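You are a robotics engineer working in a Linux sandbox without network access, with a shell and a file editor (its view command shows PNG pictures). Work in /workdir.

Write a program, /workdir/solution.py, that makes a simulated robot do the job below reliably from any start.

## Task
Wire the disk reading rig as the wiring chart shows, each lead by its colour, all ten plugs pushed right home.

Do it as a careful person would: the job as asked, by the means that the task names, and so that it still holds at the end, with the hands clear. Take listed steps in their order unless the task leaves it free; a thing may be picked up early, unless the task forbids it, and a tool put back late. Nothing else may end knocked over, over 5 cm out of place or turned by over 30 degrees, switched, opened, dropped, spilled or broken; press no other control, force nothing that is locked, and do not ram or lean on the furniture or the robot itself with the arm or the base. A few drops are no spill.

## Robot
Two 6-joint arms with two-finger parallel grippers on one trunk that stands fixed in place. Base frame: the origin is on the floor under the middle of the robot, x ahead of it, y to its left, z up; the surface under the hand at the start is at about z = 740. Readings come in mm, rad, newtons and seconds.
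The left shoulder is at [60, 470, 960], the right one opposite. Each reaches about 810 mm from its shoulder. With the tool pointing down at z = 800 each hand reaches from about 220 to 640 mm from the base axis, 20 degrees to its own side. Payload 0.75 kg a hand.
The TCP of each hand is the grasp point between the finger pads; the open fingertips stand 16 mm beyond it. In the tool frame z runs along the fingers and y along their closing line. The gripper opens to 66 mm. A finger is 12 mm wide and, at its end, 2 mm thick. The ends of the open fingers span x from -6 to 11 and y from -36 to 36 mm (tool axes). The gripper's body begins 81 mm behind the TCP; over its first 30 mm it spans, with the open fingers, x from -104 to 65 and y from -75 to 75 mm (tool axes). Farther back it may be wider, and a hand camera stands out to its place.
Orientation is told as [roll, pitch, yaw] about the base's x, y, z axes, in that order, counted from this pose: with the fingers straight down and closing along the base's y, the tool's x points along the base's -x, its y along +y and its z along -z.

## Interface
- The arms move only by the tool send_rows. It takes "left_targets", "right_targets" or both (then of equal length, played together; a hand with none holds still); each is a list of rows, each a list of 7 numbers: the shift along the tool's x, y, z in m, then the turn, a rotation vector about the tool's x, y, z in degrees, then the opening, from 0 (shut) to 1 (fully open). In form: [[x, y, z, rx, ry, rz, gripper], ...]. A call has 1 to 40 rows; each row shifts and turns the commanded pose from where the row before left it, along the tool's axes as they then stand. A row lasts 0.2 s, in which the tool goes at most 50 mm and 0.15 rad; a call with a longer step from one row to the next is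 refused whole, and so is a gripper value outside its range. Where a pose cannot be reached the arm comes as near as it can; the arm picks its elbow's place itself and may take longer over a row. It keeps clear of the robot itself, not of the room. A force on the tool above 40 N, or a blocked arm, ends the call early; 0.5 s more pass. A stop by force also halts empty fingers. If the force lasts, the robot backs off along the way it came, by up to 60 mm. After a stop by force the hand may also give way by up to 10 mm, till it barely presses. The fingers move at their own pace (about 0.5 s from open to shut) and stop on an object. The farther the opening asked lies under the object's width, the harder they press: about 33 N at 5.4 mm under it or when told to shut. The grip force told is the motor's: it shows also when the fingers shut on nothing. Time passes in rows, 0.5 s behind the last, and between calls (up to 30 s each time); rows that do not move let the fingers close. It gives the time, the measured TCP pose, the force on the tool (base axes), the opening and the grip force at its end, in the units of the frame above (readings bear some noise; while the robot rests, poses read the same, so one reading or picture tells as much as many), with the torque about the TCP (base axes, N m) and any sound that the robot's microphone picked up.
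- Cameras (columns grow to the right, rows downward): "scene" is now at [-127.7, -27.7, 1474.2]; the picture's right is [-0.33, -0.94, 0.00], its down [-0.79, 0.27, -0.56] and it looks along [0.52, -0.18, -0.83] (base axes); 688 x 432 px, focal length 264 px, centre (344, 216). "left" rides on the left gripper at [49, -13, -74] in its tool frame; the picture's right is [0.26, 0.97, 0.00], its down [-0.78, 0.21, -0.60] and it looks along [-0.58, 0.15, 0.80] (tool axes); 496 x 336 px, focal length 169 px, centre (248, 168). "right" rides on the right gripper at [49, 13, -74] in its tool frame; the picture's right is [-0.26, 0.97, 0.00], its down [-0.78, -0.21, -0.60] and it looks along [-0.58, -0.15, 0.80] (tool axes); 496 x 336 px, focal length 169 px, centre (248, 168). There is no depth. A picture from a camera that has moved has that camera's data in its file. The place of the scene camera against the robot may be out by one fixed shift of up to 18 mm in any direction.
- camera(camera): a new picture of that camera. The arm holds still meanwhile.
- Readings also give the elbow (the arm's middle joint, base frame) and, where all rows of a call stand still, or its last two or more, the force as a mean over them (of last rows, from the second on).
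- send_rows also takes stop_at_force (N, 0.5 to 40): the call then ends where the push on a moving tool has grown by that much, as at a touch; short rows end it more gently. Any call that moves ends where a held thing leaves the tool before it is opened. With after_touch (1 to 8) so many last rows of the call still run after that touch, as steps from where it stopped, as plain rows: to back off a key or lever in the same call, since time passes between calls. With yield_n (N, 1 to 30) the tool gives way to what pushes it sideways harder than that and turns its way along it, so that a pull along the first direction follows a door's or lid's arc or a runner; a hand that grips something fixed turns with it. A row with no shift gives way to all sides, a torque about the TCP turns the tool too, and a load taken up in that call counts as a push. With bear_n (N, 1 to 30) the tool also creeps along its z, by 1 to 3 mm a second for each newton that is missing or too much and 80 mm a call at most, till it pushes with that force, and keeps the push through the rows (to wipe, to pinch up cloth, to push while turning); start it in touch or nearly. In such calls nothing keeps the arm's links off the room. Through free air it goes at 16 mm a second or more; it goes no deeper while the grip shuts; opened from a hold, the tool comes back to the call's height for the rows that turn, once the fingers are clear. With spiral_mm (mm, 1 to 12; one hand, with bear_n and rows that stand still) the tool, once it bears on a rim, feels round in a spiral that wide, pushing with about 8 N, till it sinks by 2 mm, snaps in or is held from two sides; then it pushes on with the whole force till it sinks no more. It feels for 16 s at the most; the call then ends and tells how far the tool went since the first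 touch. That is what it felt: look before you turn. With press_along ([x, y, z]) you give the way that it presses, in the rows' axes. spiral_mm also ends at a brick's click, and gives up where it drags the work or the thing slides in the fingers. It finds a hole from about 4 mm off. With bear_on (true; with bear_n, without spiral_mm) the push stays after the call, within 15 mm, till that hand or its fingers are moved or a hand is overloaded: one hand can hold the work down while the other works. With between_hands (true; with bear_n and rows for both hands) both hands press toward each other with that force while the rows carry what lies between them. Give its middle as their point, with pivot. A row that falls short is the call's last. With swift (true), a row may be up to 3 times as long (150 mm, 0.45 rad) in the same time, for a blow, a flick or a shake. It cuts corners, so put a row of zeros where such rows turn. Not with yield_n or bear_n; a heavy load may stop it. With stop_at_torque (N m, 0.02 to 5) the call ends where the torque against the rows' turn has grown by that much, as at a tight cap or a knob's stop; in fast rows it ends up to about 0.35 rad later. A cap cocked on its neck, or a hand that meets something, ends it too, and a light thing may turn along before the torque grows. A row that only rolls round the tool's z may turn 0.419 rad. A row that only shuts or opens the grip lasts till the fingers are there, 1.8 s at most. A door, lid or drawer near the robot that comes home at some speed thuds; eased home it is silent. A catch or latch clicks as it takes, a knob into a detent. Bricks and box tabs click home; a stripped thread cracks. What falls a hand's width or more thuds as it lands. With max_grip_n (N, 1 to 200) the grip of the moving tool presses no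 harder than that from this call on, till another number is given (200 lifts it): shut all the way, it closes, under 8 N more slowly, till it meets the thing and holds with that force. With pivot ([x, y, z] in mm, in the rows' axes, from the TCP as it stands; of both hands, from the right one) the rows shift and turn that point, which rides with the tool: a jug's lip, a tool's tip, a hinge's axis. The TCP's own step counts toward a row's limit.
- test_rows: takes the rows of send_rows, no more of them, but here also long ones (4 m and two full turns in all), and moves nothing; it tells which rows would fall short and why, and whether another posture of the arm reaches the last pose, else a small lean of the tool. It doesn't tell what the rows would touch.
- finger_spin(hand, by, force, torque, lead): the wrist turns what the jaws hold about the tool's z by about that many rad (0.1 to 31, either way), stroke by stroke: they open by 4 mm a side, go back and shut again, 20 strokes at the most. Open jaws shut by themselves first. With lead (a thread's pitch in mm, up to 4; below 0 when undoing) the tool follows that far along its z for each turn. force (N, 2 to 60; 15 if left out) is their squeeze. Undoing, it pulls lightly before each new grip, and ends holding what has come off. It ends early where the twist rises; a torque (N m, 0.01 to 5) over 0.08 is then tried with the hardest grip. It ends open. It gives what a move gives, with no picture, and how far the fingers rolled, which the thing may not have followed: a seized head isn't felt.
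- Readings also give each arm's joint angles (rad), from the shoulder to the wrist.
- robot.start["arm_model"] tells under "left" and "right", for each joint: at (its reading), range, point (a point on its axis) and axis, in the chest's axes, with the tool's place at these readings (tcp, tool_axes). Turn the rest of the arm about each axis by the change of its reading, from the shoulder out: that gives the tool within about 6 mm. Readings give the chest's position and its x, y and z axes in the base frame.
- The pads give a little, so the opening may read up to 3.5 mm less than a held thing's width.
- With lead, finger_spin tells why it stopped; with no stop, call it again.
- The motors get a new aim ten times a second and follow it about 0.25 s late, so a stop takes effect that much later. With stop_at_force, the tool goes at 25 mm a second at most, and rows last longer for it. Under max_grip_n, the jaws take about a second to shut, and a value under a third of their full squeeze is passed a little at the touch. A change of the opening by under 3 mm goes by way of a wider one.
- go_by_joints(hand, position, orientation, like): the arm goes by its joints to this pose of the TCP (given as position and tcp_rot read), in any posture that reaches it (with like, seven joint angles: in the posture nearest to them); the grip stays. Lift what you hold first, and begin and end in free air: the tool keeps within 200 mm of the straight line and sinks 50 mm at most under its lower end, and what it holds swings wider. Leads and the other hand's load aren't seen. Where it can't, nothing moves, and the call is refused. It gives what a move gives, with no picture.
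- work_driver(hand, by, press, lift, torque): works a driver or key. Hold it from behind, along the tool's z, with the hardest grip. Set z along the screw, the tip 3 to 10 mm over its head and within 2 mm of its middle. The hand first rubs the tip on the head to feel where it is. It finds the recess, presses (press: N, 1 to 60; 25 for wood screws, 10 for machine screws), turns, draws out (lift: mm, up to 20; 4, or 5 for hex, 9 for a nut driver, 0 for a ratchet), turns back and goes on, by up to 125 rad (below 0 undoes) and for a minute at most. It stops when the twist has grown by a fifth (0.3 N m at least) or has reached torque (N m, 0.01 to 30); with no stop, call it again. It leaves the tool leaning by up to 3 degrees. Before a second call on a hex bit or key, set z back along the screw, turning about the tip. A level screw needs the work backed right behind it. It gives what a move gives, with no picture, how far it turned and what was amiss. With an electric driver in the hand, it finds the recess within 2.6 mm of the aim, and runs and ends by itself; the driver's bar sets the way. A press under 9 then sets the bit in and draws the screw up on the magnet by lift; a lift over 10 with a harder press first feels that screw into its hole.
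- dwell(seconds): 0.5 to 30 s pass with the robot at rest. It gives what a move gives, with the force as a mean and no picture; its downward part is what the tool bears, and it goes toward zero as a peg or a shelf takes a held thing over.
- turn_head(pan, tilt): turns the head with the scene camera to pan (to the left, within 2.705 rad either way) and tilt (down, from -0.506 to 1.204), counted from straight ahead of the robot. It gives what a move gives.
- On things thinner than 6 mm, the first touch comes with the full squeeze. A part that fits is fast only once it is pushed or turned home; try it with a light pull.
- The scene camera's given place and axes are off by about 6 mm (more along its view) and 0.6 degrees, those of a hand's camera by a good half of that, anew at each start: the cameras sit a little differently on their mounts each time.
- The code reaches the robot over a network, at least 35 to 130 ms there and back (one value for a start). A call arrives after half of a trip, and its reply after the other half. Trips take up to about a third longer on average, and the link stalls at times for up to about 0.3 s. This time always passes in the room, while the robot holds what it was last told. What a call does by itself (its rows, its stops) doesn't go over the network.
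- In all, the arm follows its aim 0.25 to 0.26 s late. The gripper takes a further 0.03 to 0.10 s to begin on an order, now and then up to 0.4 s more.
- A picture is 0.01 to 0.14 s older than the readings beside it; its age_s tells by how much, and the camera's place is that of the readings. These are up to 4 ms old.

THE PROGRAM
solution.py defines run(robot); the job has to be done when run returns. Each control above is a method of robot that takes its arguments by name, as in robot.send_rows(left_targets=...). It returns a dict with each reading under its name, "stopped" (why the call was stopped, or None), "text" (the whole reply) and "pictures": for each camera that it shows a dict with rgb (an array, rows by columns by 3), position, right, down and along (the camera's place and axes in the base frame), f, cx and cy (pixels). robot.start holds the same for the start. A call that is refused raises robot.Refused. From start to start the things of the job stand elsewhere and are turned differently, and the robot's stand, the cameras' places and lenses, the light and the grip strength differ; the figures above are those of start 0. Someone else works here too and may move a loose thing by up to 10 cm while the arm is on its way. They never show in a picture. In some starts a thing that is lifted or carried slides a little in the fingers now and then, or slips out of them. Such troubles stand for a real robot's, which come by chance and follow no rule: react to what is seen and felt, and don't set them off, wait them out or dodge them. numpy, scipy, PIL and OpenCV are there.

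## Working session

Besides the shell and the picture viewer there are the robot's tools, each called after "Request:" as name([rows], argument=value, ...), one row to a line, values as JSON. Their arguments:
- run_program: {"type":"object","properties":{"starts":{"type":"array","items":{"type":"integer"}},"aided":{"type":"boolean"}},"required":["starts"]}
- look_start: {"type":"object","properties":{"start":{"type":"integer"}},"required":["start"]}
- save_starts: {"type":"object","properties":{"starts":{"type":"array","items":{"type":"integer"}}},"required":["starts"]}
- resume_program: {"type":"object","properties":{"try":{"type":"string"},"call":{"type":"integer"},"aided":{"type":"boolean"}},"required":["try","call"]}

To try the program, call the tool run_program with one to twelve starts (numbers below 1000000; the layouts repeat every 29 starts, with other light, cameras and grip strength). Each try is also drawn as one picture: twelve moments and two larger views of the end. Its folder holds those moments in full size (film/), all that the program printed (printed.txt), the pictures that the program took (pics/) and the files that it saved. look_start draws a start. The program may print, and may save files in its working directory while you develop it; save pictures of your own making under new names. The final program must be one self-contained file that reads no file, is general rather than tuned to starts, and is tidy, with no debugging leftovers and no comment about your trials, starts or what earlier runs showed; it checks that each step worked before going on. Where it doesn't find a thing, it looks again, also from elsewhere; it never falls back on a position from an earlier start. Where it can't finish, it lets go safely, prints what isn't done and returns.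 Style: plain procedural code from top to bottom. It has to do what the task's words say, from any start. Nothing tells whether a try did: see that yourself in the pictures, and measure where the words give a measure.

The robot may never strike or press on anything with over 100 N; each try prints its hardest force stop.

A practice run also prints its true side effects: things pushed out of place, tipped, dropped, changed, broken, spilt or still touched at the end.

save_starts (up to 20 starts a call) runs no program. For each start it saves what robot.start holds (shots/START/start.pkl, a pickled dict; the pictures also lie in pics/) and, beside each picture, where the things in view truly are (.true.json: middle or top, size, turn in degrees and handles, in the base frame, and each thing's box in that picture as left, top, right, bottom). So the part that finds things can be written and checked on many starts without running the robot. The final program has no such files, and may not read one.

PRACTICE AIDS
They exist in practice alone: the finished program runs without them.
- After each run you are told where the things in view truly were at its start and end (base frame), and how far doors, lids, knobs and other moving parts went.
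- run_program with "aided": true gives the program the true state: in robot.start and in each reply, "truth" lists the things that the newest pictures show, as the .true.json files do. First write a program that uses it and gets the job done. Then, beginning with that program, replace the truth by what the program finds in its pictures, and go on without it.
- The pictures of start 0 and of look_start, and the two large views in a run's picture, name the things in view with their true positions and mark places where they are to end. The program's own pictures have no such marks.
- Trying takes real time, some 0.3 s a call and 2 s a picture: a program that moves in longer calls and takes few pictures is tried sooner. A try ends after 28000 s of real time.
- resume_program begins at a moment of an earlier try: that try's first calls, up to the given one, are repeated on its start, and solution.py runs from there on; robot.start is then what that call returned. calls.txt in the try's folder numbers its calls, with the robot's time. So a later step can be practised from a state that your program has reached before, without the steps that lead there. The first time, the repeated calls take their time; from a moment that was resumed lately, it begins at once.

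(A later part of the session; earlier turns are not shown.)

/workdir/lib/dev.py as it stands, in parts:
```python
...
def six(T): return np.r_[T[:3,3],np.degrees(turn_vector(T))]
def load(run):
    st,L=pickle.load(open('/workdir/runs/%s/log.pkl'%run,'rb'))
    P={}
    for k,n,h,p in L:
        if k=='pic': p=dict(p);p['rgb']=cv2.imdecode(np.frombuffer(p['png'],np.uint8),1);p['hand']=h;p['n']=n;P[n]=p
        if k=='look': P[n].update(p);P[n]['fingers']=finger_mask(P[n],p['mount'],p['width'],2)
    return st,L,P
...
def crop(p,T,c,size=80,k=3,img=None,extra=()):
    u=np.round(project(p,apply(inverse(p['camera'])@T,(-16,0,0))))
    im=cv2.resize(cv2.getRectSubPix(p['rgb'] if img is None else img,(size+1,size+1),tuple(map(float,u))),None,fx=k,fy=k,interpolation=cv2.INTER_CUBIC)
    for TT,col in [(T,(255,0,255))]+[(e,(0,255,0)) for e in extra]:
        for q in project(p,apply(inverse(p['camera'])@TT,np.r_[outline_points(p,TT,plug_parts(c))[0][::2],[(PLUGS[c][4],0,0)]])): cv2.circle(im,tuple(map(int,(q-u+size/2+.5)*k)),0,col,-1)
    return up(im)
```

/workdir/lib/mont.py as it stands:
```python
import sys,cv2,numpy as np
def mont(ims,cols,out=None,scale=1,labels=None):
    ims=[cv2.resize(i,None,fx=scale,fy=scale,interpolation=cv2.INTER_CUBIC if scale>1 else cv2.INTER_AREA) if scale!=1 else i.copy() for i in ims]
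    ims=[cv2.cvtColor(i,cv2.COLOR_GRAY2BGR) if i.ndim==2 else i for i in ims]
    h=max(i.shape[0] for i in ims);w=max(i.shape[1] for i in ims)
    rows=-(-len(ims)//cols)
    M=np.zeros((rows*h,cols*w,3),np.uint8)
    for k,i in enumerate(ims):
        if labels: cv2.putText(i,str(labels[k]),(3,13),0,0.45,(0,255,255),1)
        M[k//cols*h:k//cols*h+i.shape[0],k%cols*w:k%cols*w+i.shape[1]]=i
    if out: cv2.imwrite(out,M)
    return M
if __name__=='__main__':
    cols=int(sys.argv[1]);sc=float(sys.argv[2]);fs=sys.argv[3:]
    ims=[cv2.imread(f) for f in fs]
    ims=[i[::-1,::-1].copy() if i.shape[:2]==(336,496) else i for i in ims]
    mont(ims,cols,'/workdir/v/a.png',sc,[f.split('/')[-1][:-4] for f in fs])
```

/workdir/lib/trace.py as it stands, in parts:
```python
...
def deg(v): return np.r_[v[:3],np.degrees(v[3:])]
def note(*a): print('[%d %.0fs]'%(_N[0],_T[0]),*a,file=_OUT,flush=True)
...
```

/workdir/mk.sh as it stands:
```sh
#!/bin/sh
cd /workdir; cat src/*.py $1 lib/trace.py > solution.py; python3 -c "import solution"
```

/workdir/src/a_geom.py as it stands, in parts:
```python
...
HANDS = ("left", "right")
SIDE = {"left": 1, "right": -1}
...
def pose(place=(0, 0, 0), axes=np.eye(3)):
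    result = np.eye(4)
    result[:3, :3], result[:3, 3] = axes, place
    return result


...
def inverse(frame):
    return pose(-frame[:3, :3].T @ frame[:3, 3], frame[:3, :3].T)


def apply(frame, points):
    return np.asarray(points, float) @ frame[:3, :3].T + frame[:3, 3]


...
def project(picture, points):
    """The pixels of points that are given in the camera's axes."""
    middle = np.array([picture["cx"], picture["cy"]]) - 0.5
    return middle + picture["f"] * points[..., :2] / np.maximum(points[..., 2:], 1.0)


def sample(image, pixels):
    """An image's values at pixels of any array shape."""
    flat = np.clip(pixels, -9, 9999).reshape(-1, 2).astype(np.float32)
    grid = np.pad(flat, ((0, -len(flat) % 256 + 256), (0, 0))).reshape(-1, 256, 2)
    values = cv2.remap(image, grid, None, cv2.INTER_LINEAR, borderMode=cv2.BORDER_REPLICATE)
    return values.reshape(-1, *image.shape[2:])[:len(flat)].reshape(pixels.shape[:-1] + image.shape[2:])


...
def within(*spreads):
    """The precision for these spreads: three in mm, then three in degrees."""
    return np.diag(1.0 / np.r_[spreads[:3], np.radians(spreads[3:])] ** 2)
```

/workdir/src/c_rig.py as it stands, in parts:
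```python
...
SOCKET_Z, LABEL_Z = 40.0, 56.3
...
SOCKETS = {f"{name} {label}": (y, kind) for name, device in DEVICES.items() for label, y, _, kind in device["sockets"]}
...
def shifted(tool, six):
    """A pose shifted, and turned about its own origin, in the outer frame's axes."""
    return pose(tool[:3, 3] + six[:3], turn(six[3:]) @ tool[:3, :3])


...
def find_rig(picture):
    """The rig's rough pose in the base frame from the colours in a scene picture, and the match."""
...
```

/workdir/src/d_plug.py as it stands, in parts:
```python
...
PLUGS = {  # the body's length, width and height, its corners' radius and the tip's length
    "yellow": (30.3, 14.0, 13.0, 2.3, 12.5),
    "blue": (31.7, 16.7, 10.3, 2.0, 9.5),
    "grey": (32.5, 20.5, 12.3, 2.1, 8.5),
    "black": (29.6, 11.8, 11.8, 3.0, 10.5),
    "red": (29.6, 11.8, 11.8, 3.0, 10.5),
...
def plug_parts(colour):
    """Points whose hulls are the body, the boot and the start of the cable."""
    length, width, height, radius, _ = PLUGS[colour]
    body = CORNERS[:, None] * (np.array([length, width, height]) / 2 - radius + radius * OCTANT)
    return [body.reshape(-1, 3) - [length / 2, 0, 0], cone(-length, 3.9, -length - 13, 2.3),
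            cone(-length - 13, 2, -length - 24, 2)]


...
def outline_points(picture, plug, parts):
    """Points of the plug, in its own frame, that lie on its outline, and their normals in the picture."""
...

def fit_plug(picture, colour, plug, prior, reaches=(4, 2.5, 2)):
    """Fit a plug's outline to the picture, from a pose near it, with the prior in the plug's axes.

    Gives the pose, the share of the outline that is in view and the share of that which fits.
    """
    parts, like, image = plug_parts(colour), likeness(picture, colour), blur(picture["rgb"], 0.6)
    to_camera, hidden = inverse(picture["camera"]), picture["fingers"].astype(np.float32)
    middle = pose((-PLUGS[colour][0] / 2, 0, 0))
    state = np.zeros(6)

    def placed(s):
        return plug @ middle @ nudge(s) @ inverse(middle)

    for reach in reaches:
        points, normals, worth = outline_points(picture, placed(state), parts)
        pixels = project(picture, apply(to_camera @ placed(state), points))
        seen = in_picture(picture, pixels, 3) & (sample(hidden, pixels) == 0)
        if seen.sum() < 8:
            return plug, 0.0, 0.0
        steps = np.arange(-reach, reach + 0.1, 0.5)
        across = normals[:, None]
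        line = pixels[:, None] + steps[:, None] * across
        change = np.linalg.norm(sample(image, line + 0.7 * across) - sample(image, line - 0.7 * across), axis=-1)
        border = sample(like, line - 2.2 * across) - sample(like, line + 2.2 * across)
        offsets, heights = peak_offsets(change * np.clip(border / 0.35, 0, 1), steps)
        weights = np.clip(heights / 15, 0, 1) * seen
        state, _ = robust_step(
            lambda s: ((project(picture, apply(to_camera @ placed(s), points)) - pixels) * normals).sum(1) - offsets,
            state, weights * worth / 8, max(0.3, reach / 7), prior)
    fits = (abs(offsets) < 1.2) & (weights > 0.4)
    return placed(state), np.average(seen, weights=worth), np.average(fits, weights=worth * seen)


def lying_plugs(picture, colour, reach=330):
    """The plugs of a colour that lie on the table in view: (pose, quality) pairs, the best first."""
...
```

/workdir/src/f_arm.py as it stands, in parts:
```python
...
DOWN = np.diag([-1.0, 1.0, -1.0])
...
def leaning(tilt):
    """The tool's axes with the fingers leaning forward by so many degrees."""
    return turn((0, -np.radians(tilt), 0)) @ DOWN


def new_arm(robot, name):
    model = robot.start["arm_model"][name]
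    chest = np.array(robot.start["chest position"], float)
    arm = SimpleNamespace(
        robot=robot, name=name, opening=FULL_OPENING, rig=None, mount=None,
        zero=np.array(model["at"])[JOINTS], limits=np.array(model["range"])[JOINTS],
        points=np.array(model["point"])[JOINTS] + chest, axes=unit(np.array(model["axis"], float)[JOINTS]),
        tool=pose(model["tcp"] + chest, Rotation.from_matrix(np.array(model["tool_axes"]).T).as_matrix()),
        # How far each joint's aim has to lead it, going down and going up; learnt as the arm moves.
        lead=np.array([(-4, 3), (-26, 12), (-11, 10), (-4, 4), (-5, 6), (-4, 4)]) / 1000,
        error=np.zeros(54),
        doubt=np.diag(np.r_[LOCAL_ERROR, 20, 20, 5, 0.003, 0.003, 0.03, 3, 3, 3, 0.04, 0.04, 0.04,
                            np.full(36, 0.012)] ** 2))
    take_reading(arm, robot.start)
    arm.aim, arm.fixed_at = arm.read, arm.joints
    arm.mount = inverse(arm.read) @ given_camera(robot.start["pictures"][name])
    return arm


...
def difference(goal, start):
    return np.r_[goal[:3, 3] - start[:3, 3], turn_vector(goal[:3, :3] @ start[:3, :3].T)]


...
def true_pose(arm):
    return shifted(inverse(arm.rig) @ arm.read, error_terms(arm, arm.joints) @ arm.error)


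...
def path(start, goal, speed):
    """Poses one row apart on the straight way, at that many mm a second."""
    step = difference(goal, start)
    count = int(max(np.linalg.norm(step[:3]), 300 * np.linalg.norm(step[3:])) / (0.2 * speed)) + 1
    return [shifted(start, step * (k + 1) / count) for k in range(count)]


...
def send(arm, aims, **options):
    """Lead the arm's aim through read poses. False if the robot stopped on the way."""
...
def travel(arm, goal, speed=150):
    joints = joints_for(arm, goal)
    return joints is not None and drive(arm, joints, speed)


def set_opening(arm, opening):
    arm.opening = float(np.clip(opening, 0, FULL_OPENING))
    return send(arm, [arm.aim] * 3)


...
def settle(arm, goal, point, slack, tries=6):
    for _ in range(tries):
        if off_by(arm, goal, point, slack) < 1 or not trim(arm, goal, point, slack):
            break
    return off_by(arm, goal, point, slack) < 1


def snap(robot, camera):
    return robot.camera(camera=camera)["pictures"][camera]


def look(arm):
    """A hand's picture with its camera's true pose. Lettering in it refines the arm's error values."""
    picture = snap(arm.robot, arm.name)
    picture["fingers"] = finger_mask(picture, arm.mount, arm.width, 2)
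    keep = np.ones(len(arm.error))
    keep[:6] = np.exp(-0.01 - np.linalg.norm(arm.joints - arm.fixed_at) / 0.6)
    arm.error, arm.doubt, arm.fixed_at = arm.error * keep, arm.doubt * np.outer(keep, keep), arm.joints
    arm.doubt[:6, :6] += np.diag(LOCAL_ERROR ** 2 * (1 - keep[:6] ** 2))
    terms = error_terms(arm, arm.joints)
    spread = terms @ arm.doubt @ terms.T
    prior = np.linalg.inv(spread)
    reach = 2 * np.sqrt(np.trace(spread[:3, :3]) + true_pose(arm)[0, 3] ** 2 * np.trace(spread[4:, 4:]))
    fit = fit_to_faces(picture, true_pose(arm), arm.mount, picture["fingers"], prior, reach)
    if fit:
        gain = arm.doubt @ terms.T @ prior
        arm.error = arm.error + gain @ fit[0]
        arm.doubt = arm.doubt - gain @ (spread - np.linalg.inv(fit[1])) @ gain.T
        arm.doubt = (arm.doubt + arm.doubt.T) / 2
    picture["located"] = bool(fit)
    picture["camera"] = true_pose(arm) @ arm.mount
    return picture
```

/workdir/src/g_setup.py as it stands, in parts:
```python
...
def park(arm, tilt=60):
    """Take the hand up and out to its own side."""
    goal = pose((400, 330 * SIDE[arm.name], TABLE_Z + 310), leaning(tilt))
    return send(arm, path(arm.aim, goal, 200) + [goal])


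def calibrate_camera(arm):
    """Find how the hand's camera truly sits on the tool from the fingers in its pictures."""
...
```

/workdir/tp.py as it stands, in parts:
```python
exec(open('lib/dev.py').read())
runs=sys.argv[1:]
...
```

View /workdir/v/a.png

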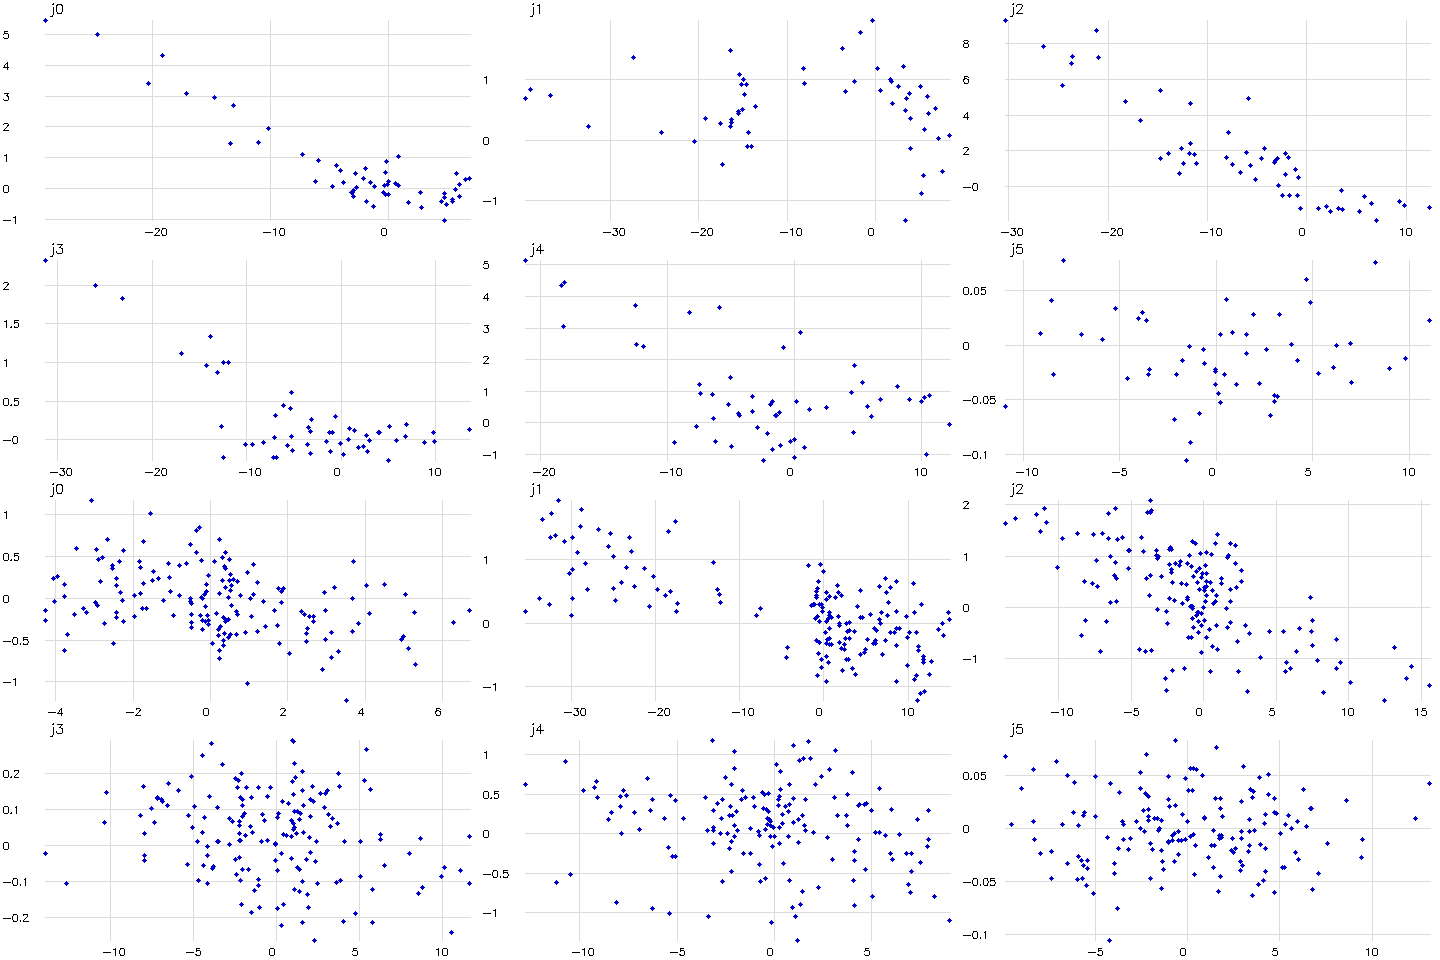

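```bash
cd /workdir; python3 - <<'E'
s=open('src/d_plug.py').read()
s=s.replace('''def fit_plug(''','''def behind_fingers(picture, points):
    """Which of these points the fingers hide from the picture's camera."""
    if "tool" not in picture:
        return np.zeros(len(points), bool)
    ends, eye = apply(inverse(picture["tool"]), points), (inverse(picture["tool"]) @ picture["camera"])[:3, 3]
    x, y, z = (ends + np.linspace(0.02, 0.6, 30)[:, None, None] * (eye - ends)).T
    rise = 16.5 - z
    inside = (rise > 0) & (x > -6 - 0.37 * rise) & (x < 6 + 0.18 * rise) & (abs(y) > picture["width"] / 2 + 0.11 * rise)
    masked = sample(picture["fingers"], project(picture, apply(inverse(picture["camera"]), points))) > 0
    return np.where(np.linalg.norm(ends - [0, 0, 16], axis=1) < 36, inside.any(1), masked)


def fit_plug(''')
s=s.replace('''    to_camera, hidden = inverse(picture["camera"]), picture["fingers"].astype(np.float32)
''','''    to_camera = inverse(picture["camera"])
''')
s=s.replace("(sample(hidden, pixels) == 0)","~behind_fingers(picture, apply(placed(state), points))")
open('src/d_plug.py','w').write(s)
s=open('src/f_arm.py').read()
s=s.replace('''    picture["located"] = bool(fit)
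    picture["camera"] = true_pose(arm) @ arm.mount
''','''    picture.update(located=bool(fit), tool=true_pose(arm), camera=true_pose(arm) @ arm.mount, width=arm.width)
''')
open('src/f_arm.py','w').write(s)
s=open('lib/dev.py').read()
s=s.replace("P[n].update(p);","P[n].update(p);P[n]['tool']=p['camera']@inverse(p['mount']);")
s=s.replace("for q in project(p,apply(inverse(p['camera'])@TT,np.r_[outline_points(p,TT,plug_parts(c))[0][::2],[(PLUGS[c][4],0,0)]])): cv2.circle(im,tuple(map(int,(q-u+size/2+.5)*k)),0,col,-1)","""o=outline_points(p,TT,plug_parts(c))[0][::2];o=o[~behind_fingers(p,apply(TT,o))]
        for q in project(p,apply(inverse(p['camera'])@TT,np.r_[o,[(PLUGS[c][4],0,0)]])): cv2.circle(im,tuple(map(int,(q-u+size/2+.5)*k)),int(k>3),col,-1)""")
open('lib/dev.py','w').write(s)
E
cat > t.py <<'E'
exec(open('lib/dev.py').read())
st,L,P=load('007_start1')
ims=[];lab=[]
for c,tilt,ns in (('yellow',20,(24,26,28,37)),('blue',30,(67,69,71,80)),('red',20,(115,117,128,144)),('grey',30,(161,163,174,188))):
    G=pose((-12,0,4.0-PLUGS[c][2]/2),leaning(tilt))@pose((0,0,-16))
    for n in ns:
        p=P[n];T,v,q=fit_plug(p,c,p['tool']@inverse(G),within(3,3,3,3,4,3))
        print(c,n,six(G@inverse(p['tool'])@T),'%.2f %.2f'%(v,q),six(T))
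        ims.append(crop(p,T,c,72,5));lab.append(n)
mont(ims,4,'v/a.png',labels=lab)
E
python3 t.py
```

```text
yellow 24 [-0.19  0.42  0.27 -0.95 -0.33  0.64] 0.83 0.84 [-125.18  262.89    6.31   -1.38    2.32   24.73]
yellow 26 [ 0.36  0.49  0.02  0.25 -1.45  0.32] 0.83 0.94 [-122.05  261.18   49.81    0.04   -0.33   24.71]
yellow 28 [ 0.45  0.71  0.13  1.3  -1.54  0.85] 0.90 0.92 [-38.34 282.33  45.39   1.75   0.28   1.07]
yellow 37 [ 0.16  0.32  1.25  1.2  -4.63 -0.32] 0.85 0.91 [-16.59 282.93  40.45  -0.47   1.31  -1.  ]
blue 67 [ 0.01  0.91  0.01  0.32 -4.41  0.02] 0.94 0.82 [-40.14 147.61   5.81   1.21  -3.73   8.55]
blue 69 [-0.45  0.35  0.02 -0.57 -3.21 -0.73] 0.86 1.00 [-39.61 145.13  44.91  -0.03  -3.13   7.83]
blue 71 [-0.28  0.43  0.06 -0.79 -3.67 -0.73] 0.88 0.99 [-33.57 159.07  43.28  -0.8   -0.41  -0.04]
blue 80 [ 0.13  0.75  0.11 -0.69 -4.85 -0.56] 0.91 0.93 [-12.19 157.    40.61  -0.75   0.65  -1.1 ]
red 115 [ 0.29 -0.31  0.68  0.32  0.6  -0.82] 0.81 0.88 [ -86.35 -286.73    6.15   -0.06    0.65   -3.38]
red 117 [ 0.5  -0.31  0.61  0.19 -0.68 -0.41] 0.81 0.91 [ -86.51 -287.39   47.88   -1.17   -1.27   -3.  ]
red 128 [ 0.81 -0.31  0.88 -0.44 -1.97 -0.29] 0.83 0.97 [ -14.08 -297.7    40.53    2.09    1.58   -0.37]
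red 144 [ 0.01 -0.08  1.05  1.16  0.35 -0.27] 0.80 0.99 [  -0.73 -296.84   41.45    3.37    4.76   -0.26]
grey 161 [-1.15 -0.67  0.87 -0.48 -0.33 -2.13] 1.00 0.84 [-35.4  -33.61   6.2   -0.88   1.3   16.58]
grey 163 [-0.3  -0.54  1.4   0.04 -2.84 -1.26] 0.96 0.97 [-34.07 -33.05  44.45  -1.25  -2.02  16.86]
grey 174 [-0.91 -0.23  1.33  0.61 -1.54 -0.96] 0.88 0.97 [ -12.18 -153.01   38.97    0.25   -0.51    0.44]
grey 188 [-1.53 -0.25  1.26  0.02 -0.81 -1.09] 0.88 0.92 [  -0.75 -152.86   40.35   -0.16    0.89   -0.21]
```

View /workdir/v/a.png

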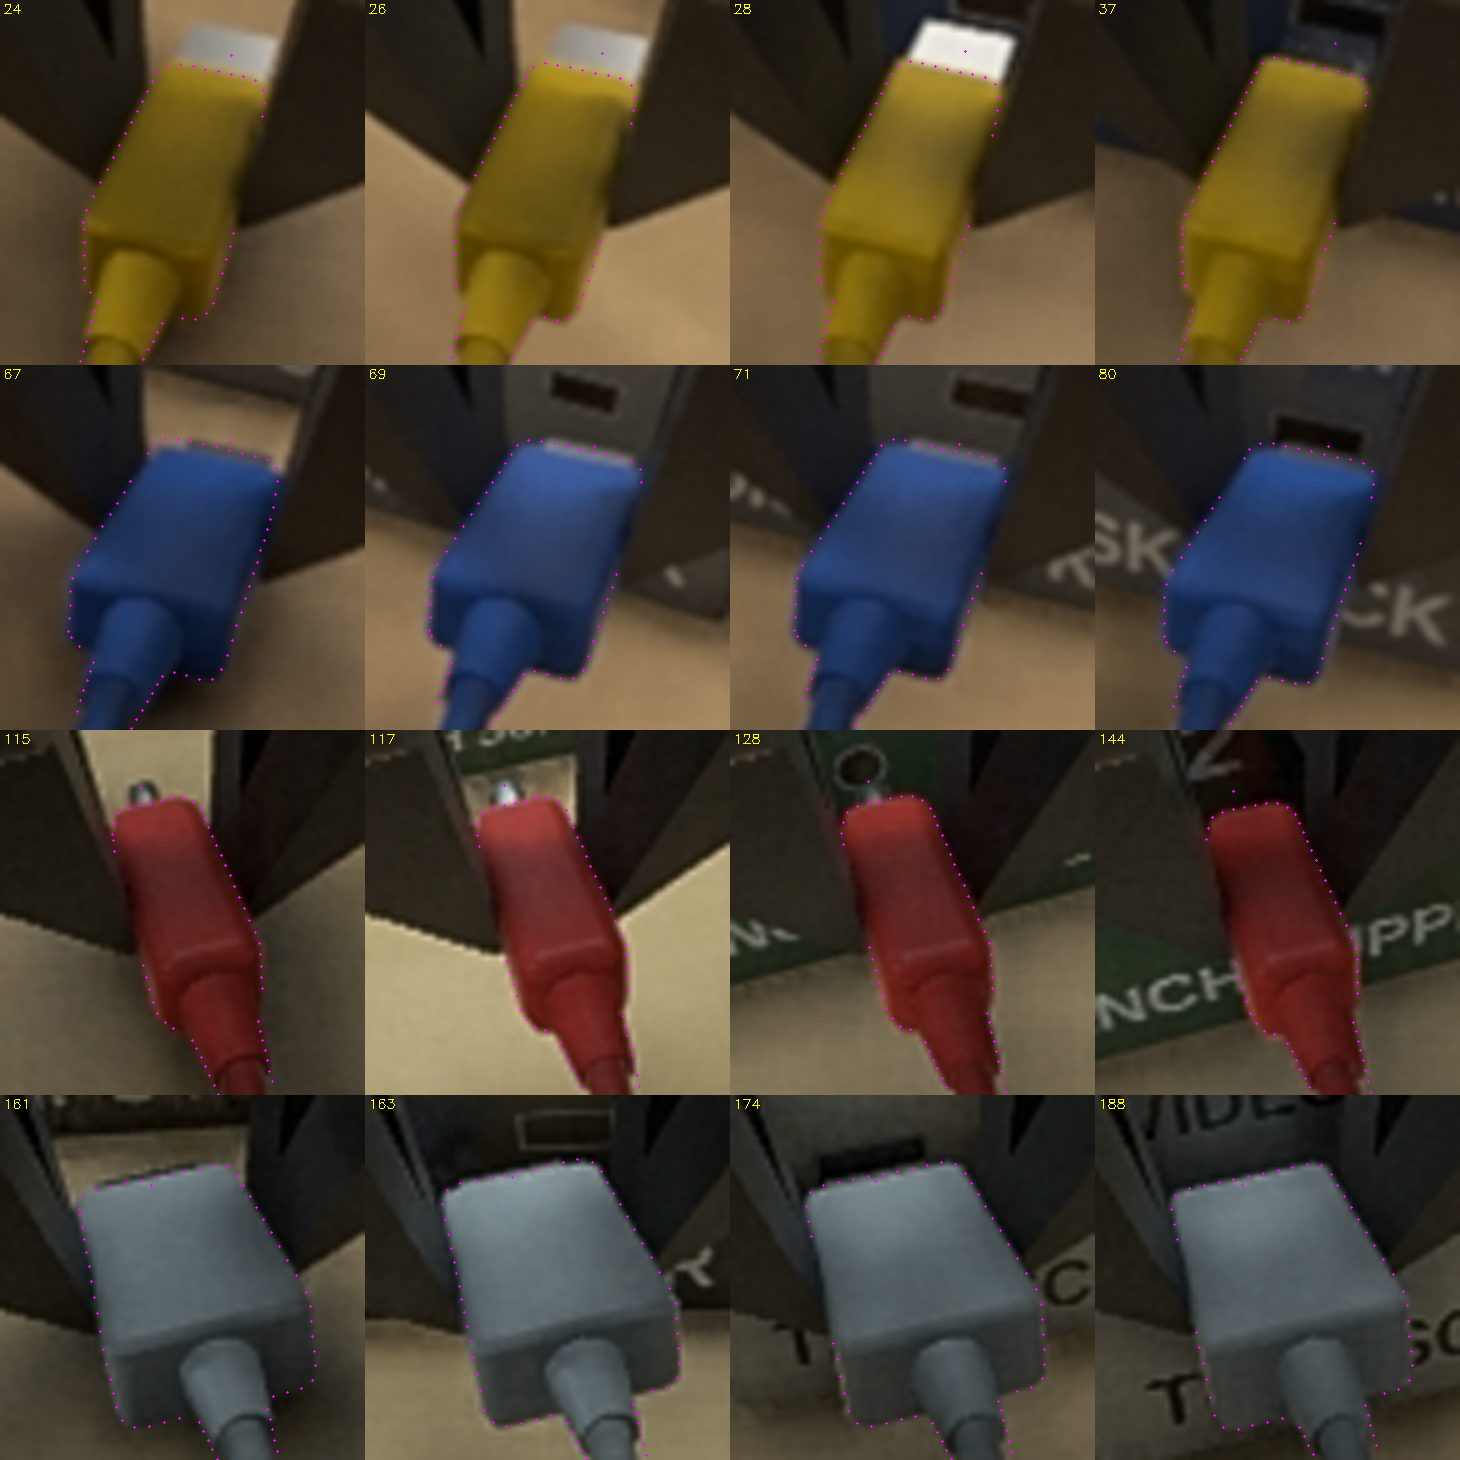

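```bash
cd /workdir; python3 - <<'E'
s=open('src/d_plug.py').read()
s=s.replace("sample(like, line - 2.2 * across) - sample(like, line + 2.2 * across)","sample(like, line - 1.4 * across) - sample(like, line + 1.4 * across)").replace("border / 0.35","border / 0.7").replace("heights / 15","heights / 12")
open('src/d_plug.py','w').write(s)
s=open('src/f_arm.py').read()
s=s.replace("arm.aim, arm.fixed_at = arm.read, arm.joints","arm.aim, arm.fixed_at = pose(arm.read[:3, 3], DOWN), arm.joints")
open('src/f_arm.py','w').write(s)
E
python3 t.py
cat > e.py <<'E'
def grip_pose(colour,tilt):
    return pose((-12,0,4.0-PLUGS[colour][2]/2),leaning(tilt))@pose((0,0,-16))
def tru(robot,colour): return [(t['centre'],t['yaw'],t.get('tilt')) for t in robot.truth if 'plug' in t['name'] and colour in t['name'] and t['centre'][2]>750]
def run(robot):
    import os;note(os.getcwd(),os.path.exists('/workdir/runs'))
    arms={h:new_arm(robot,h) for h in HANDS}
    for a in arms.values(): note('share',calibrate_camera(a),six(a.mount))
    rig,sc=find_rig(snap(robot,'scene'));note('rig',six(rig),sc)
    for h,jobs in (('left',[('yellow',240,'switch 2',20),('blue',120,'dock DATA',30)]),('right',[('black',-130,'supply 19 V',25),('grey',-10,'screen VIDEO',30)])):
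        a=arms[h];a.rig=pose(rig[:3,3]);s=SIDE[h];a.opening=66
        travel(a,pose((-100,200*s,150),leaning(35)),200);look(a)
        for colour,y,socket,tilt in jobs:
            a.opening=66
            travel(a,pose((-115,y,120),leaning(0)),200);p=look(a)
            f=[x for x in lying_plugs(p,colour) if x[1]>.45];note(colour,[(six(T),round(q,2)) for T,q in f])
            if not f: continue
            plug=max(f,key=lambda x:x[0][1,3]*s)[0];G=grip_pose(colour,tilt)
            a.opening=PLUGS[colour][1]+18
            for z in (30,3):
                travel(a,pose((0,0,z))@plug@G,150 if z>20 else 60);p=look(a)
                plug,v,q=fit_plug(p,colour,plug,within(4,4,.3,1,1,8))
            lead=a.lead.copy()
            note('settle',settle(a,plug@G,(0,0,16),(2,1.5,1,2,2,2)),deg(difference(true_pose(a),plug@G)));a.lead=lead
            set_opening(a,0);note('width',a.width,a.reply[h+'_grip_force'])
            T0=inverse(true_pose(a))@plug;tip=PLUGS[colour][4];home=pose((0,SOCKETS[socket][0],SOCKET_Z))
            def st(T): return six(inverse(home)@true_pose(a)@T@pose((tip,0,0)))
            def held():
                p=look(a);T,v,q=fit_plug(p,colour,true_pose(a)@T0,within(2,2,2,3,5,3));T=inverse(true_pose(a))@T
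                note('held',six(G@T),round(q,2),'F',a.force,'tip',st(T),tru(robot,colour));return T
            travel(a,pose((0,0,40))@plug@G,80)
            travel(a,pose((-tip-30,0,0))@home@inverse(T0),120);T=held()
            for k,(off,N) in enumerate((((0,0),6),((2,1),6),((-1,-2),10),((0,0),18))):
                travel(a,pose((-tip-24,*off))@home@inverse(T),60)
                travel(a,pose((-tip-10,*off))@home@inverse(T),40);T=held()
                for g in (5,1):
                    go=shifted(a.aim,difference(pose((-tip-g,*off))@home@inverse(T),true_pose(a)));send(a,path(a.aim,go,30)+[go]);note('  gap',g,off,st(T))
                send(a,[a.aim]*2,bear_n=N,spiral_mm=4,press_along=T[:3,0].tolist());a.aim=a.read
                T=held()
                if k<3:
                    go=pose((-26,0,0))@a.aim;send(a,path(a.aim,go,30)+[go]);note('  back',st(T),a.force,deg(difference(a.aim,a.read)))
                    if st(T)[0]>0: break
            set_opening(a,PLUGS[colour][1]+14)
            travel(a,pose((-15,0,50))@home@G,60);p=look(a);T,v,q=fit_plug(p,colour,home,within(3,3,3,3,3,3));note('END',six(inverse(home)@T),v,q,tru(robot,colour))
        travel(a,pose((-150,200*s,170),leaning(30)),200);park(a)
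E
./mk.sh e.py
```

```text
yellow 24 [ 0.17  0.7  -0.16  0.16 -0.36  0.73] 0.84 0.90 [-124.99  263.29    5.87   -0.28    2.52   24.79]
yellow 26 [ 0.99  1.14 -0.55  2.06 -1.72  1.17] 1.00 0.99 [-121.75  262.03   49.22    1.9    -0.21   25.53]
yellow 28 [ 0.97  1.47 -0.94  1.46 -0.7   1.87] 0.95 0.92 [-37.85 283.1   44.31   1.92   1.12   2.09]
yellow 37 [ 0.52  1.04  0.55  2.65 -3.62  0.8 ] 1.00 0.97 [-16.29 283.62  39.7    1.04   2.33   0.04]
blue 67 [ 0.63  1.39 -1.4   0.33 -2.19  0.62] 0.89 0.93 [-39.61 148.19   4.39   1.06  -1.52   9.15]
blue 69 [ 1.29  1.66 -2.34  0.86 -0.32  1.05] 0.88 0.96 [-38.09 146.69  42.55   1.19  -0.14   9.61]
blue 71 [ 1.07  1.37 -1.6  -0.22 -1.59  0.48] 0.88 0.97 [-32.33 160.03  41.54  -0.21   1.68   1.15]
blue 80 [ 0.52  0.95 -0.92 -0.74 -2.38 -0.27] 0.90 1.00 [-11.9  157.19  39.55  -0.77   3.12  -0.82]
red 115 [ 0.62 -0.35  0.42  0.36  0.66 -0.71] 0.81 0.94 [ -86.03 -286.79    5.89   -0.03    0.71   -3.26]
red 117 [ 0.66 -0.4   0.48  0.1  -0.57 -0.54] 0.83 0.98 [ -86.35 -287.49   47.75   -1.25   -1.16   -3.13]
red 128 [ 0.45 -0.27  1.17  0.08 -1.28 -0.43] 0.83 0.98 [ -14.43 -297.68   40.84    2.6     2.27   -0.51]
red 144 [ 0.1  -0.36  1.53  0.24 -1.3  -0.5 ] 0.86 0.98 [  -0.61 -297.14   41.91    2.45    3.11   -0.49]
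grey 161 [-1.3  -0.44  0.98 -0.09 -0.02 -1.76] 1.00 0.84 [-35.62 -33.44   6.31  -0.53   1.68  16.95]
grey 163 [-0.03 -0.49  1.33  0.18 -2.67 -1.23] 0.93 0.97 [-33.84 -32.92  44.37  -1.14  -1.82  16.88]
grey 174 [-1.33 -0.04  1.59  0.61 -1.12 -0.85] 0.86 0.98 [ -12.59 -152.83   39.24    0.25   -0.1     0.54]
grey 188 [-1.78 -0.17  1.38  0.16 -0.66 -0.91] 0.88 0.93 [  -0.99 -152.78   40.48   -0.02    1.04   -0.04]
```

Request:
run_program(starts=[1,5,8], aided=true)

```text
start 1: the program ran to its end; ended at 303 s after 185 calls; force stops 0; side effects: none; picture: runs/008_start1/film.png
truly, at the start (base frame, mm): yellow network lead middle [280.0, 178.0, 743.0]; yellow network plug middle [364.0, 244.0, 746.0], turned -66.0 degrees; yellow network plug middle [385.0, 196.0, 746.0], turned -66.0 degrees; blue data lead middle [347.0, 90.0, 743.0]; blue data plug middle [444.0, 130.0, 745.0], turned -82.0 degrees; blue data plug middle [451.0, 79.0, 745.0], turned -82.0 degrees; grey video lead middle [347.0, -59.0, 743.0]; grey video plug middle [434.0, -1.0, 746.0], turned -71.0 degrees; grey video plug middle [451.0, -50.0, 746.0], turned -71.0 degrees; black power lead middle [287.0, -171.0, 743.0]; black power plug middle [384.0, -132.0, 746.0], turned -79.0 degrees; black power plug middle [392.0, -183.0, 746.0], turned -84.0 degrees; red power lead middle [297.0, -274.0, 743.0]; red power plug middle [397.0, -249.0, 746.0], turned -87.0 degrees; red power plug middle [400.0, -301.0, 746.0], turned -93.0 degrees; wiring chart middle [753.0, 1.0, 906.0], turned -92.0 degrees
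truly, at the end (base frame, mm): yellow network lead middle [356.0, 271.0, 752.0]; yellow network plug middle [488.0, 268.0, 780.0], turned -91.0 degrees; yellow network plug middle [404.0, 185.0, 746.0], turned -125.0 degrees; blue data lead middle [369.0, 124.0, 753.0]; blue data plug middle [486.0, 144.0, 780.0], turned -90.0 degrees; blue data plug middle [453.0, 80.0, 745.0], turned -94.0 degrees; grey video lead middle [347.0, -59.0, 743.0]; grey video plug middle [434.0, -1.0, 746.0], turned -71.0 degrees; grey video plug middle [452.0, -48.0, 746.0], turned -69.0 degrees; black power lead middle [356.0, -256.0, 755.0]; black power plug middle [389.0, -135.0, 746.0], turned -33.0 degrees; black power plug middle [487.0, -278.0, 780.0], turned -90.0 degrees; red power lead middle [297.0, -274.0, 743.0]; red power plug middle [398.0, -250.0, 746.0], turned -87.0 degrees; red power plug middle [400.0, -301.0, 746.0], turned -92.0 degrees

start 5: the program ran to its end; ended at 324 s after 182 calls; force stops 0; side effects: none; picture: runs/008_start5/film.png
truly, at the start (base frame, mm): yellow network lead middle [337.0, 210.0, 743.0]; yellow network plug middle [424.0, 273.0, 746.0], turned -68.0 degrees; yellow network plug middle [443.0, 225.0, 746.0], turned -67.0 degrees; blue data lead middle [287.0, 124.0, 744.0]; blue data plug middle [383.0, 162.0, 745.0], turned -81.0 degrees; blue data plug middle [393.0, 111.0, 745.0], turned -88.0 degrees; grey video lead middle [318.0, -23.0, 744.0]; grey video plug middle [397.0, 47.0, 746.0], turned -63.0 degrees; grey video plug middle [421.0, 1.0, 746.0], turned -62.0 degrees; black power lead middle [294.0, -88.0, 743.0]; black power plug middle [399.0, -78.0, 746.0], turned -99.0 degrees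; black power plug middle [392.0, -130.0, 746.0], turned -99.0 degrees; red power lead middle [265.0, -184.0, 743.0]; red power plug middle [369.0, -167.0, 746.0], turned -95.0 degrees; red power plug middle [365.0, -218.0, 746.0], turned -95.0 degrees
truly, at the end (base frame, mm): yellow network lead middle [369.0, 298.0, 753.0]; yellow network plug middle [489.0, 318.0, 780.0], turned -90.0 degrees; yellow network plug middle [448.0, 227.0, 746.0], turned -111.0 degrees; blue data lead middle [356.0, 192.0, 754.0]; blue data plug middle [485.0, 194.0, 780.0], turned -90.0 degrees; blue data plug middle [404.0, 105.0, 745.0], turned -125.0 degrees; grey video lead middle [342.0, -79.0, 745.0]; grey video plug middle [387.0, 28.0, 746.0], turned -37.0 degrees; grey video plug middle [442.0, -42.0, 746.0], turned -54.0 degrees; black power lead middle [360.0, -188.0, 757.0]; black power plug middle [413.0, -75.0, 746.0], turned -43.0 degrees; black power plug middle [487.0, -228.0, 780.0], turned -90.0 degrees; red power lead middle [265.0, -184.0, 743.0]; red power plug middle [369.0, -167.0, 746.0], turned -94.0 degrees; red power plug middle [365.0, -218.0, 746.0], turned -95.0 degrees; pink t-shirt middle [377.0, -656.0, 768.0], its own corners (two of the hem, then the upper outer ends) [[314.0, -638.0, 742.0], [343.0, -725.0, 742.0], [373.0, -752.0, 741.0], [333.0, -574.0, 741.0]], the middle of its top edge [477.0, -677.0, 742.0], 20% lying open

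start 8: the program ran to its end; ended at 369 s after 204 calls; force stops 0; side effects: none; picture: runs/008_start8/film.png
truly, at the start (base frame, mm): yellow network lead middle [296.0, 224.0, 743.0]; yellow network plug middle [391.0, 275.0, 746.0], turned -76.0 degrees; yellow network plug middle [403.0, 224.0, 746.0], turned -76.0 degrees; blue data lead middle [333.0, 111.0, 743.0]; blue data plug middle [437.0, 131.0, 745.0], turned -94.0 degrees; blue data plug middle [434.0, 79.0, 745.0], turned -93.0 degrees; grey video lead middle [292.0, -58.0, 743.0]; grey video plug middle [381.0, -3.0, 746.0], turned -73.0 degrees; grey video plug middle [397.0, -52.0, 746.0], turned -73.0 degrees; black power lead middle [289.0, -153.0, 743.0]; black power plug middle [378.0, -96.0, 746.0], turned -72.0 degrees; black power plug middle [394.0, -146.0, 746.0], turned -72.0 degrees; red power lead middle [265.0, -299.0, 743.0]; red power plug middle [344.0, -229.0, 746.0], turned -63.0 degrees; red power plug middle [368.0, -275.0, 746.0], turned -63.0 degrees; wiring chart middle [756.0, 53.0, 906.0], turned -86.0 degrees
truly, at the end (base frame, mm): yellow network lead middle [359.0, 272.0, 753.0]; yellow network plug middle [488.0, 268.0, 780.0], turned -90.0 degrees; yellow network plug middle [421.0, 212.0, 746.0], turned -107.0 degrees; blue data lead middle [363.0, 133.0, 754.0]; blue data plug middle [485.0, 144.0, 780.0], turned -90.0 degrees; blue data plug middle [435.0, 79.0, 745.0], turned -100.0 degrees; grey video lead middle [356.0, -135.0, 753.0]; grey video plug middle [387.0, -7.0, 746.0], turned -30.0 degrees; grey video plug middle [486.0, -168.0, 780.0], turned -90.0 degrees; black power lead middle [356.0, -237.0, 756.0];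 black power plug middle [383.0, -101.0, 746.0], turned -26.0 degrees; black power plug middle [487.0, -278.0, 780.0], turned -90.0 degrees; red power lead middle [265.0, -299.0, 743.0]; red power plug middle [344.0, -229.0, 746.0], turned -63.0 degrees; red power plug middle [368.0, -275.0, 746.0], turned -63.0 degrees
```

```bash
cd /workdir; grep -v look runs/008_start1/trace.txt | sed "s/  */ /g" | cut -c1-250 | head -72
```

```text
[0 0s] /workdir/runs/008_start1 True
[5 5s] share 0.9447004608294931 [ 47.83 -14.42 -73.31 -31.04 -24.03 72.38]
[10 14s] share 0.9174311926605505 [ 46.41 12.06 -75.61 -25.48 -33.26 100.7 ]
[11 14s] rig [503. -24. 740. 0. 0. 0.] 0.9167444053342302
[15 23s] yellow [(array([-125.44, 262.8 , 6.45, 0.75, 0.15, 23.74]), np.float64(0.66)), (array([-104.73, 214.3 , 6.44, -0.53, -0.09, 23.68]), np.float64(0.62))]
[23 32s] settle True [-0.31 -0.49 0.32 -0.84 -0.72 -0.4 ]
[24 34s] width 12.9 26.2
[27 37s] held [ 0.95 1.25 -0.94 1.99 0.82 1.39] 0.92 F [-3.5 1. 1.5] tip [-31.03 0.9 3.24 1.33 0.51 0.95] [([444.0, 268.0, 784.0], -91.0, 92)]
[30 40s] held [ 0.62 1.2 -0.48 1.23 0.65 1.22] 0.9 F [-3.9 1.9 1.2] tip [-10.82 0. 1.92 -0.61 0.02 -0.34] [([464.0, 267.0, 782.0], -92.0, 92)]
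[31 41s] gap 5 (0, 0) [-5.56 0.25 -0.24 -0.03 0.34 0.28]
[32 42s] gap 1 (0, 0) [-1.43 0.01 0.06 -0.02 0.16 0.4 ]
[33 51s] REPLY stopped in row 2 (left hand): it sank and bears again, or is held from two sides; the commanded pose is now the measured one ['the left tool went since the first touch: [6.3, -0.1, 0.2]', 'stopped in row 2 (left hand): it sank and bear
[34 51s] held [ 0.79 1.08 0.19 2.78 -0.52 0.81] 0.94 F [-2. -0.3 5.4] tip [10.81 0.66 -0.5 1.89 -0.42 -0.29] [([486.0, 268.0, 780.0], -91.0, 91)]
[35 53s] back [-16.26 2.92 -9.96 2.31 0.57 -0.06] [ 5.3 -3.1 -2.3] [ 0.8 -2.2 8.8 -0.48 -0.95 -0.29]
[38 55s] held [ 0.93 1.21 -0.57 1.22 0.25 1.12] 0.91 F [-5.2 1.9 0.3] tip [-9.58 2.45 1.3 -1.86 0.6 0.36] [([465.0, 270.0, 782.0], -91.0, 91)]
[39 57s] gap 5 (2, 1) [-3.01 3.17 1.22 -0.28 0.09 0.48]
[40 58s] gap 1 (2, 1) [-1.38 2.38 1.54 0.22 -0.16 0.07]
[41 67s] REPLY stopped in row 2 (left hand): it sank and bears again, or is held from two sides; the commanded pose is now the measured one ['the left tool went since the first touch: [7.2, 0.0, 0.1]', 'heard: snap', 'stopped in row 2 (left hand): it
[42 67s] held [ 0.91 0.94 0.43 3.1 -0.85 0.37] 0.96 F [-1.5 0.7 5.3] tip [13.24 0.48 0.46 3.32 -0.46 -1.37] [([488.0, 269.0, 780.0], -92.0, 89)]
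[43 69s] REPLY None ['heard: pop']
[43 69s] back [-13.93 3.12 -9.86 3.75 0.63 -1.22] [ 4.3 -2.8 -2.9] [ 0.9 -2.6 9.6 -0.49 -1.06 -0.23]
[46 71s] held [ 0.77 1.24 -0.64 1.16 1.01 1.11] 0.95 F [-4.7 2.4 1.4] tip [-8.44 -1.42 -1.93 -1.95 1.78 0.58] [([467.0, 266.0, 779.0], -91.0, 89)]
[47 73s] gap 5 (-1, -2) [-3.99 1.26 -1.19 -0.1 0.08 0.64]
[48 74s] gap 1 (-1, -2) [-2.58 0.26 -3.29 0.07 0.09 0.01]
[49 88s] REPLY None ['the left tool went since the first touch: [0.9, 12.6, -0.8]']
[50 88s] held [ 0.1 1.04 0.96 2.45 -1.78 1.12] 0.99 F [-16.2 -0.3 -5.4] tip [ 0.22 9.35 -4.76 2.83 0.63 -0.77] [([476.0, 277.0, 775.0], -92.0, 89)]
[51 90s] back [-8.3 15.48 4.57 2.22 -1.39 0.06] [ 5.4 -2.1 -3.1] [-17.3 -6.2 -8.4 0.54 2.1 -0.83]
[54 92s] held [-0.04 1.24 -0.38 0.72 1.45 1.79] 0.94 F [-16. 3.9 3.1] tip [ 0.2 -1.31 14.89 -2.76 1.14 0.75] [([476.0, 266.0, 796.0], -91.0, 92)]
[55 94s] gap 5 (0, 0) [ 0.47 -1.78 3.76 -0.23 -0.4 0.63]
[56 95s] gap 1 (0, 0) [ 0.88 -1.97 1.13 0.17 -0.33 -0.72]
[57 100s] REPLY stopped in row 2 (left hand): it sank and bears again, or is held from two sides; the commanded pose is now the measured one ['the left tool went since the first touch: [6.6, -0.4, 0.6]', 'heard: snap', 'stopped in row 2 (left hand): 
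[58 100s] held [ 0.15 0.91 1.39 2.91 -2.39 1. ] 0.96 F [-5.2 1.2 5.6] tip [13.17 0.38 0.75 2.19 -2.75 -1.03] [([488.0, 268.0, 779.0], -92.0, 92)]
[61 103s] END [-0.6 -0.15 1.08 -0.46 -0.51 -1.34] 1.0 0.9561068702290078 [([488.0, 268.0, 780.0], -91.0, 92)]
[63 105s] blue [(array([-34.76, 94.95, 5.06, -0.23, 0.13, 7.85]), np.float64(0.56)), (array([-42.15, 146.91, 5.06, 0.24, 0.15, 8.92]), np.float64(0.54))]
[71 114s] settle True [-0.19 -0.33 -0.11 -1.29 1. -0.42]
[72 115s] width 15.8 25.9
[75 118s] held [ 2.3 1.51 -0.63 2.02 -1.09 1.21] 0.95 F [ 2.9 -5.2 -2.9] tip [-29.73 4.22 -3.05 1.44 -0.39 0.13] [([444.0, 147.0, 778.0], -91.0, 91)]
[78 121s] held [ 1.84 1.12 0.4 0.35 -3.01 0.3 ] 0.99 F [-3.6 4.6 0.8] tip [-9.42 1.13 2.29 -1.57 -2.3 -1.13] [([464.0, 145.0, 782.0], -91.0, 91)]
[79 122s] gap 5 (0, 0) [-4.66 -0.59 0.31 -0.07 -0.19 0.05]
[80 123s] gap 1 (0, 0) [-0.84 1.21 -0.44 0.11 0.43 0.17]
[81 132s] REPLY stopped in row 2 (left hand): it sank and bears again, or is held from two sides; the commanded pose is now the measured one ['the left tool went since the first touch: [6.5, 0.1, -0.1]', 'heard: snap', 'stopped in row 2 (left hand): 
[82 132s] held [ 0.87 0.83 1.31 -0.56 -3.98 -0.09] 0.98 F [-2.2 1.8 3.1] tip [10.73 0.05 0.24 0.58 -0.34 0.03] [([485.0, 144.0, 780.0], -90.0, 88)]
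[83 134s] REPLY None ['heard: pop']
[83 134s] back [-16.82 4.23 -12.34 1.66 0.6 0.26] [ 4.5 -4.6 -3. ] [ 1.2 -3.9 12. -1.13 -0.89 -0.27]
[86 137s] held [ 2.04 1.25 0.42 0.45 -3.56 0.39] 0.99 F [-4.4 5.1 1.4] tip [-7.41 2. 2.32 0.66 0.26 0.63] [([466.0, 145.0, 784.0], -90.0, 88)]
[87 138s] gap 5 (2, 1) [-5.21 2.35 1.23 0.46 0.24 0.25]
[88 139s] gap 1 (2, 1) [-0.57 0.68 0.99 -0.27 -0.32 -0.42]
[89 148s] REPLY stopped in row 2 (left hand): it sank and bears again, or is held from two sides; the commanded pose is now the measured one ['the left tool went since the first touch: [5.8, -0.3, 0.2]', 'heard: snap', 'stopped in row 2 (left hand): 
[90 148s] held [ 0.8 0.6 1.44 -0.96 -4.2 -0.54] 0.99 F [-1.6 0.9 1.3] tip [10.18 -0.24 0.35 -1.35 0.21 -1.51] [([485.0, 144.0, 781.0], -91.0, 88)]
[91 150s] REPLY None ['heard: pop']
[91 150s] back [-17.06 3.51 -11.64 -0.11 1.16 -1.38] [ 4.8 -3.7 -2.8] [ 0.9 -3.5 11.4 -1.3 -0.89 -0.15]
[94 152s] held [ 1.79 1.18 0.49 0.41 -3.2 0.42] 0.97 F [-4. 4.3 1.8] tip [-7.82 -0.52 -1.13 1.33 0.85 0.64] [([466.0, 143.0, 780.0], -90.0, 88)]
[95 154s] gap 5 (-1, -2) [-3.11 -3.02 -1.29 -0.07 0.09 0.28]
[96 155s] gap 1 (-1, -2) [-1.19 -0.65 -1.66 -0.16 0.03 0.28]
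[97 160s] REPLY stopped in row 2 (left hand): it sank and bears again, or is held from two sides; the commanded pose is now the measured one ['the left tool went since the first touch: [8.3, 0.2, 1.2]', 'heard: snap', 'stopped in row 2 (left hand): i
[98 160s] held [ 0.77 0.75 1.9 -0.17 -6.91 -0.12] 0.89 F [-1.7 1.9 3.4] tip [10.55 0.22 0.23 -0.41 -2.94 -1.06] [([485.0, 144.0, 780.0], -91.0, 91)]
[99 162s] REPLY None ['heard: pop']
[99 162s] back [-15.78 3.63 -11.67 0.68 -2.06 -0.98] [ 4.4 -4.8 -3.1] [ 0. -3.2 11.3 -1.14 -0.83 -0.15]
[102 164s] held [ 1.47 1.25 0.79 1.97 -4.69 1.06] 0.93 F [-4.4 4.2 0.4] tip [-7.71 -0.81 0.21 2.29 2.18 0.96] [([466.0, 142.0, 782.0], -90.0, 88)]
[103 166s] gap 5 (0, 0) [-6.75 1.23 -8.92 0.46 1.03 -0.02]
[104 167s] gap 1 (0, 0) [-4.19 2.52 -8.09 0.49 0.52 0.09]
[105 172s] REPLY stopped in row 2 (left hand): it sank and bears again, or is held from two sides; the commanded pose is now the measured one ['the left tool went since the first touch: [6.3, -0.5, 0.3]', 'heard: snap', 'stopped in row 2 (left hand):
[106 172s] held [ 0.67 0.78 2.48 0.59 -8.49 0.31] 0.94 F [-3.8 2.8 5.6] tip [10.78 0.02 0.34 -1.11 -2.39 -0.36] [([486.0, 144.0, 780.0], -90.0, 91)]
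[109 175s] END [ 0.37 -0.23 0.16 -1.44 0.33 -0.04] 1.0 0.9887005649717513 [([486.0, 144.0, 780.0], -90.0, 90)]
[115 183s] black [(array([-103.6 , -115.13, 5.87, -0.02, -0.01, 11.52]), np.float64(0.71)), (array([ -94.8 , -167.25, 5.87, -0.22, 0.02, 6.43]), np.float64(0.61))]
[122 191s] settle True [-0.35 -1.35 -0.15 -0.53 0.36 -0.1 ]
[123 193s] width 10.9 25.9
[126 196s] held [ 0.98 -0.34 0.49 -0.19 -1.88 -0. ] 0.64 F [ 2.8 1.8 -2.7] tip [-34.08 -5.26 -0.22 -1.34 -0.38 0.14] [([442.0, -283.0, 780.0], -90.0, 90)]
[129 198s] held [ 1.04 -0.4 0.5 -0.63 -1.95 -0.13] 0.46 F [-4.4 -2. 1. ] tip [-12.22 -3.17 -2.45 -0.91 0.92 -0.62] [([464.0, -281.0, 778.0], -90.0, 89)]
[130 200s] gap 5 (0, 0) [-4.62 -0.64 -0.49 -0.44 0.34 -0.15]
[131 201s] gap 1 (0, 0) [-0.86 -0.46 -0.41 -0.13 -0.06 0.1 ]
[132 211s] REPLY stopped in row 2 (right hand): it sank and bears again, or is held from two sides; the commanded pose is now the measured one ['the right tool went since the first touch: [4.4, -0.4, 0.2]', 'heard: snap', 'stopped in row 2 (right han
```

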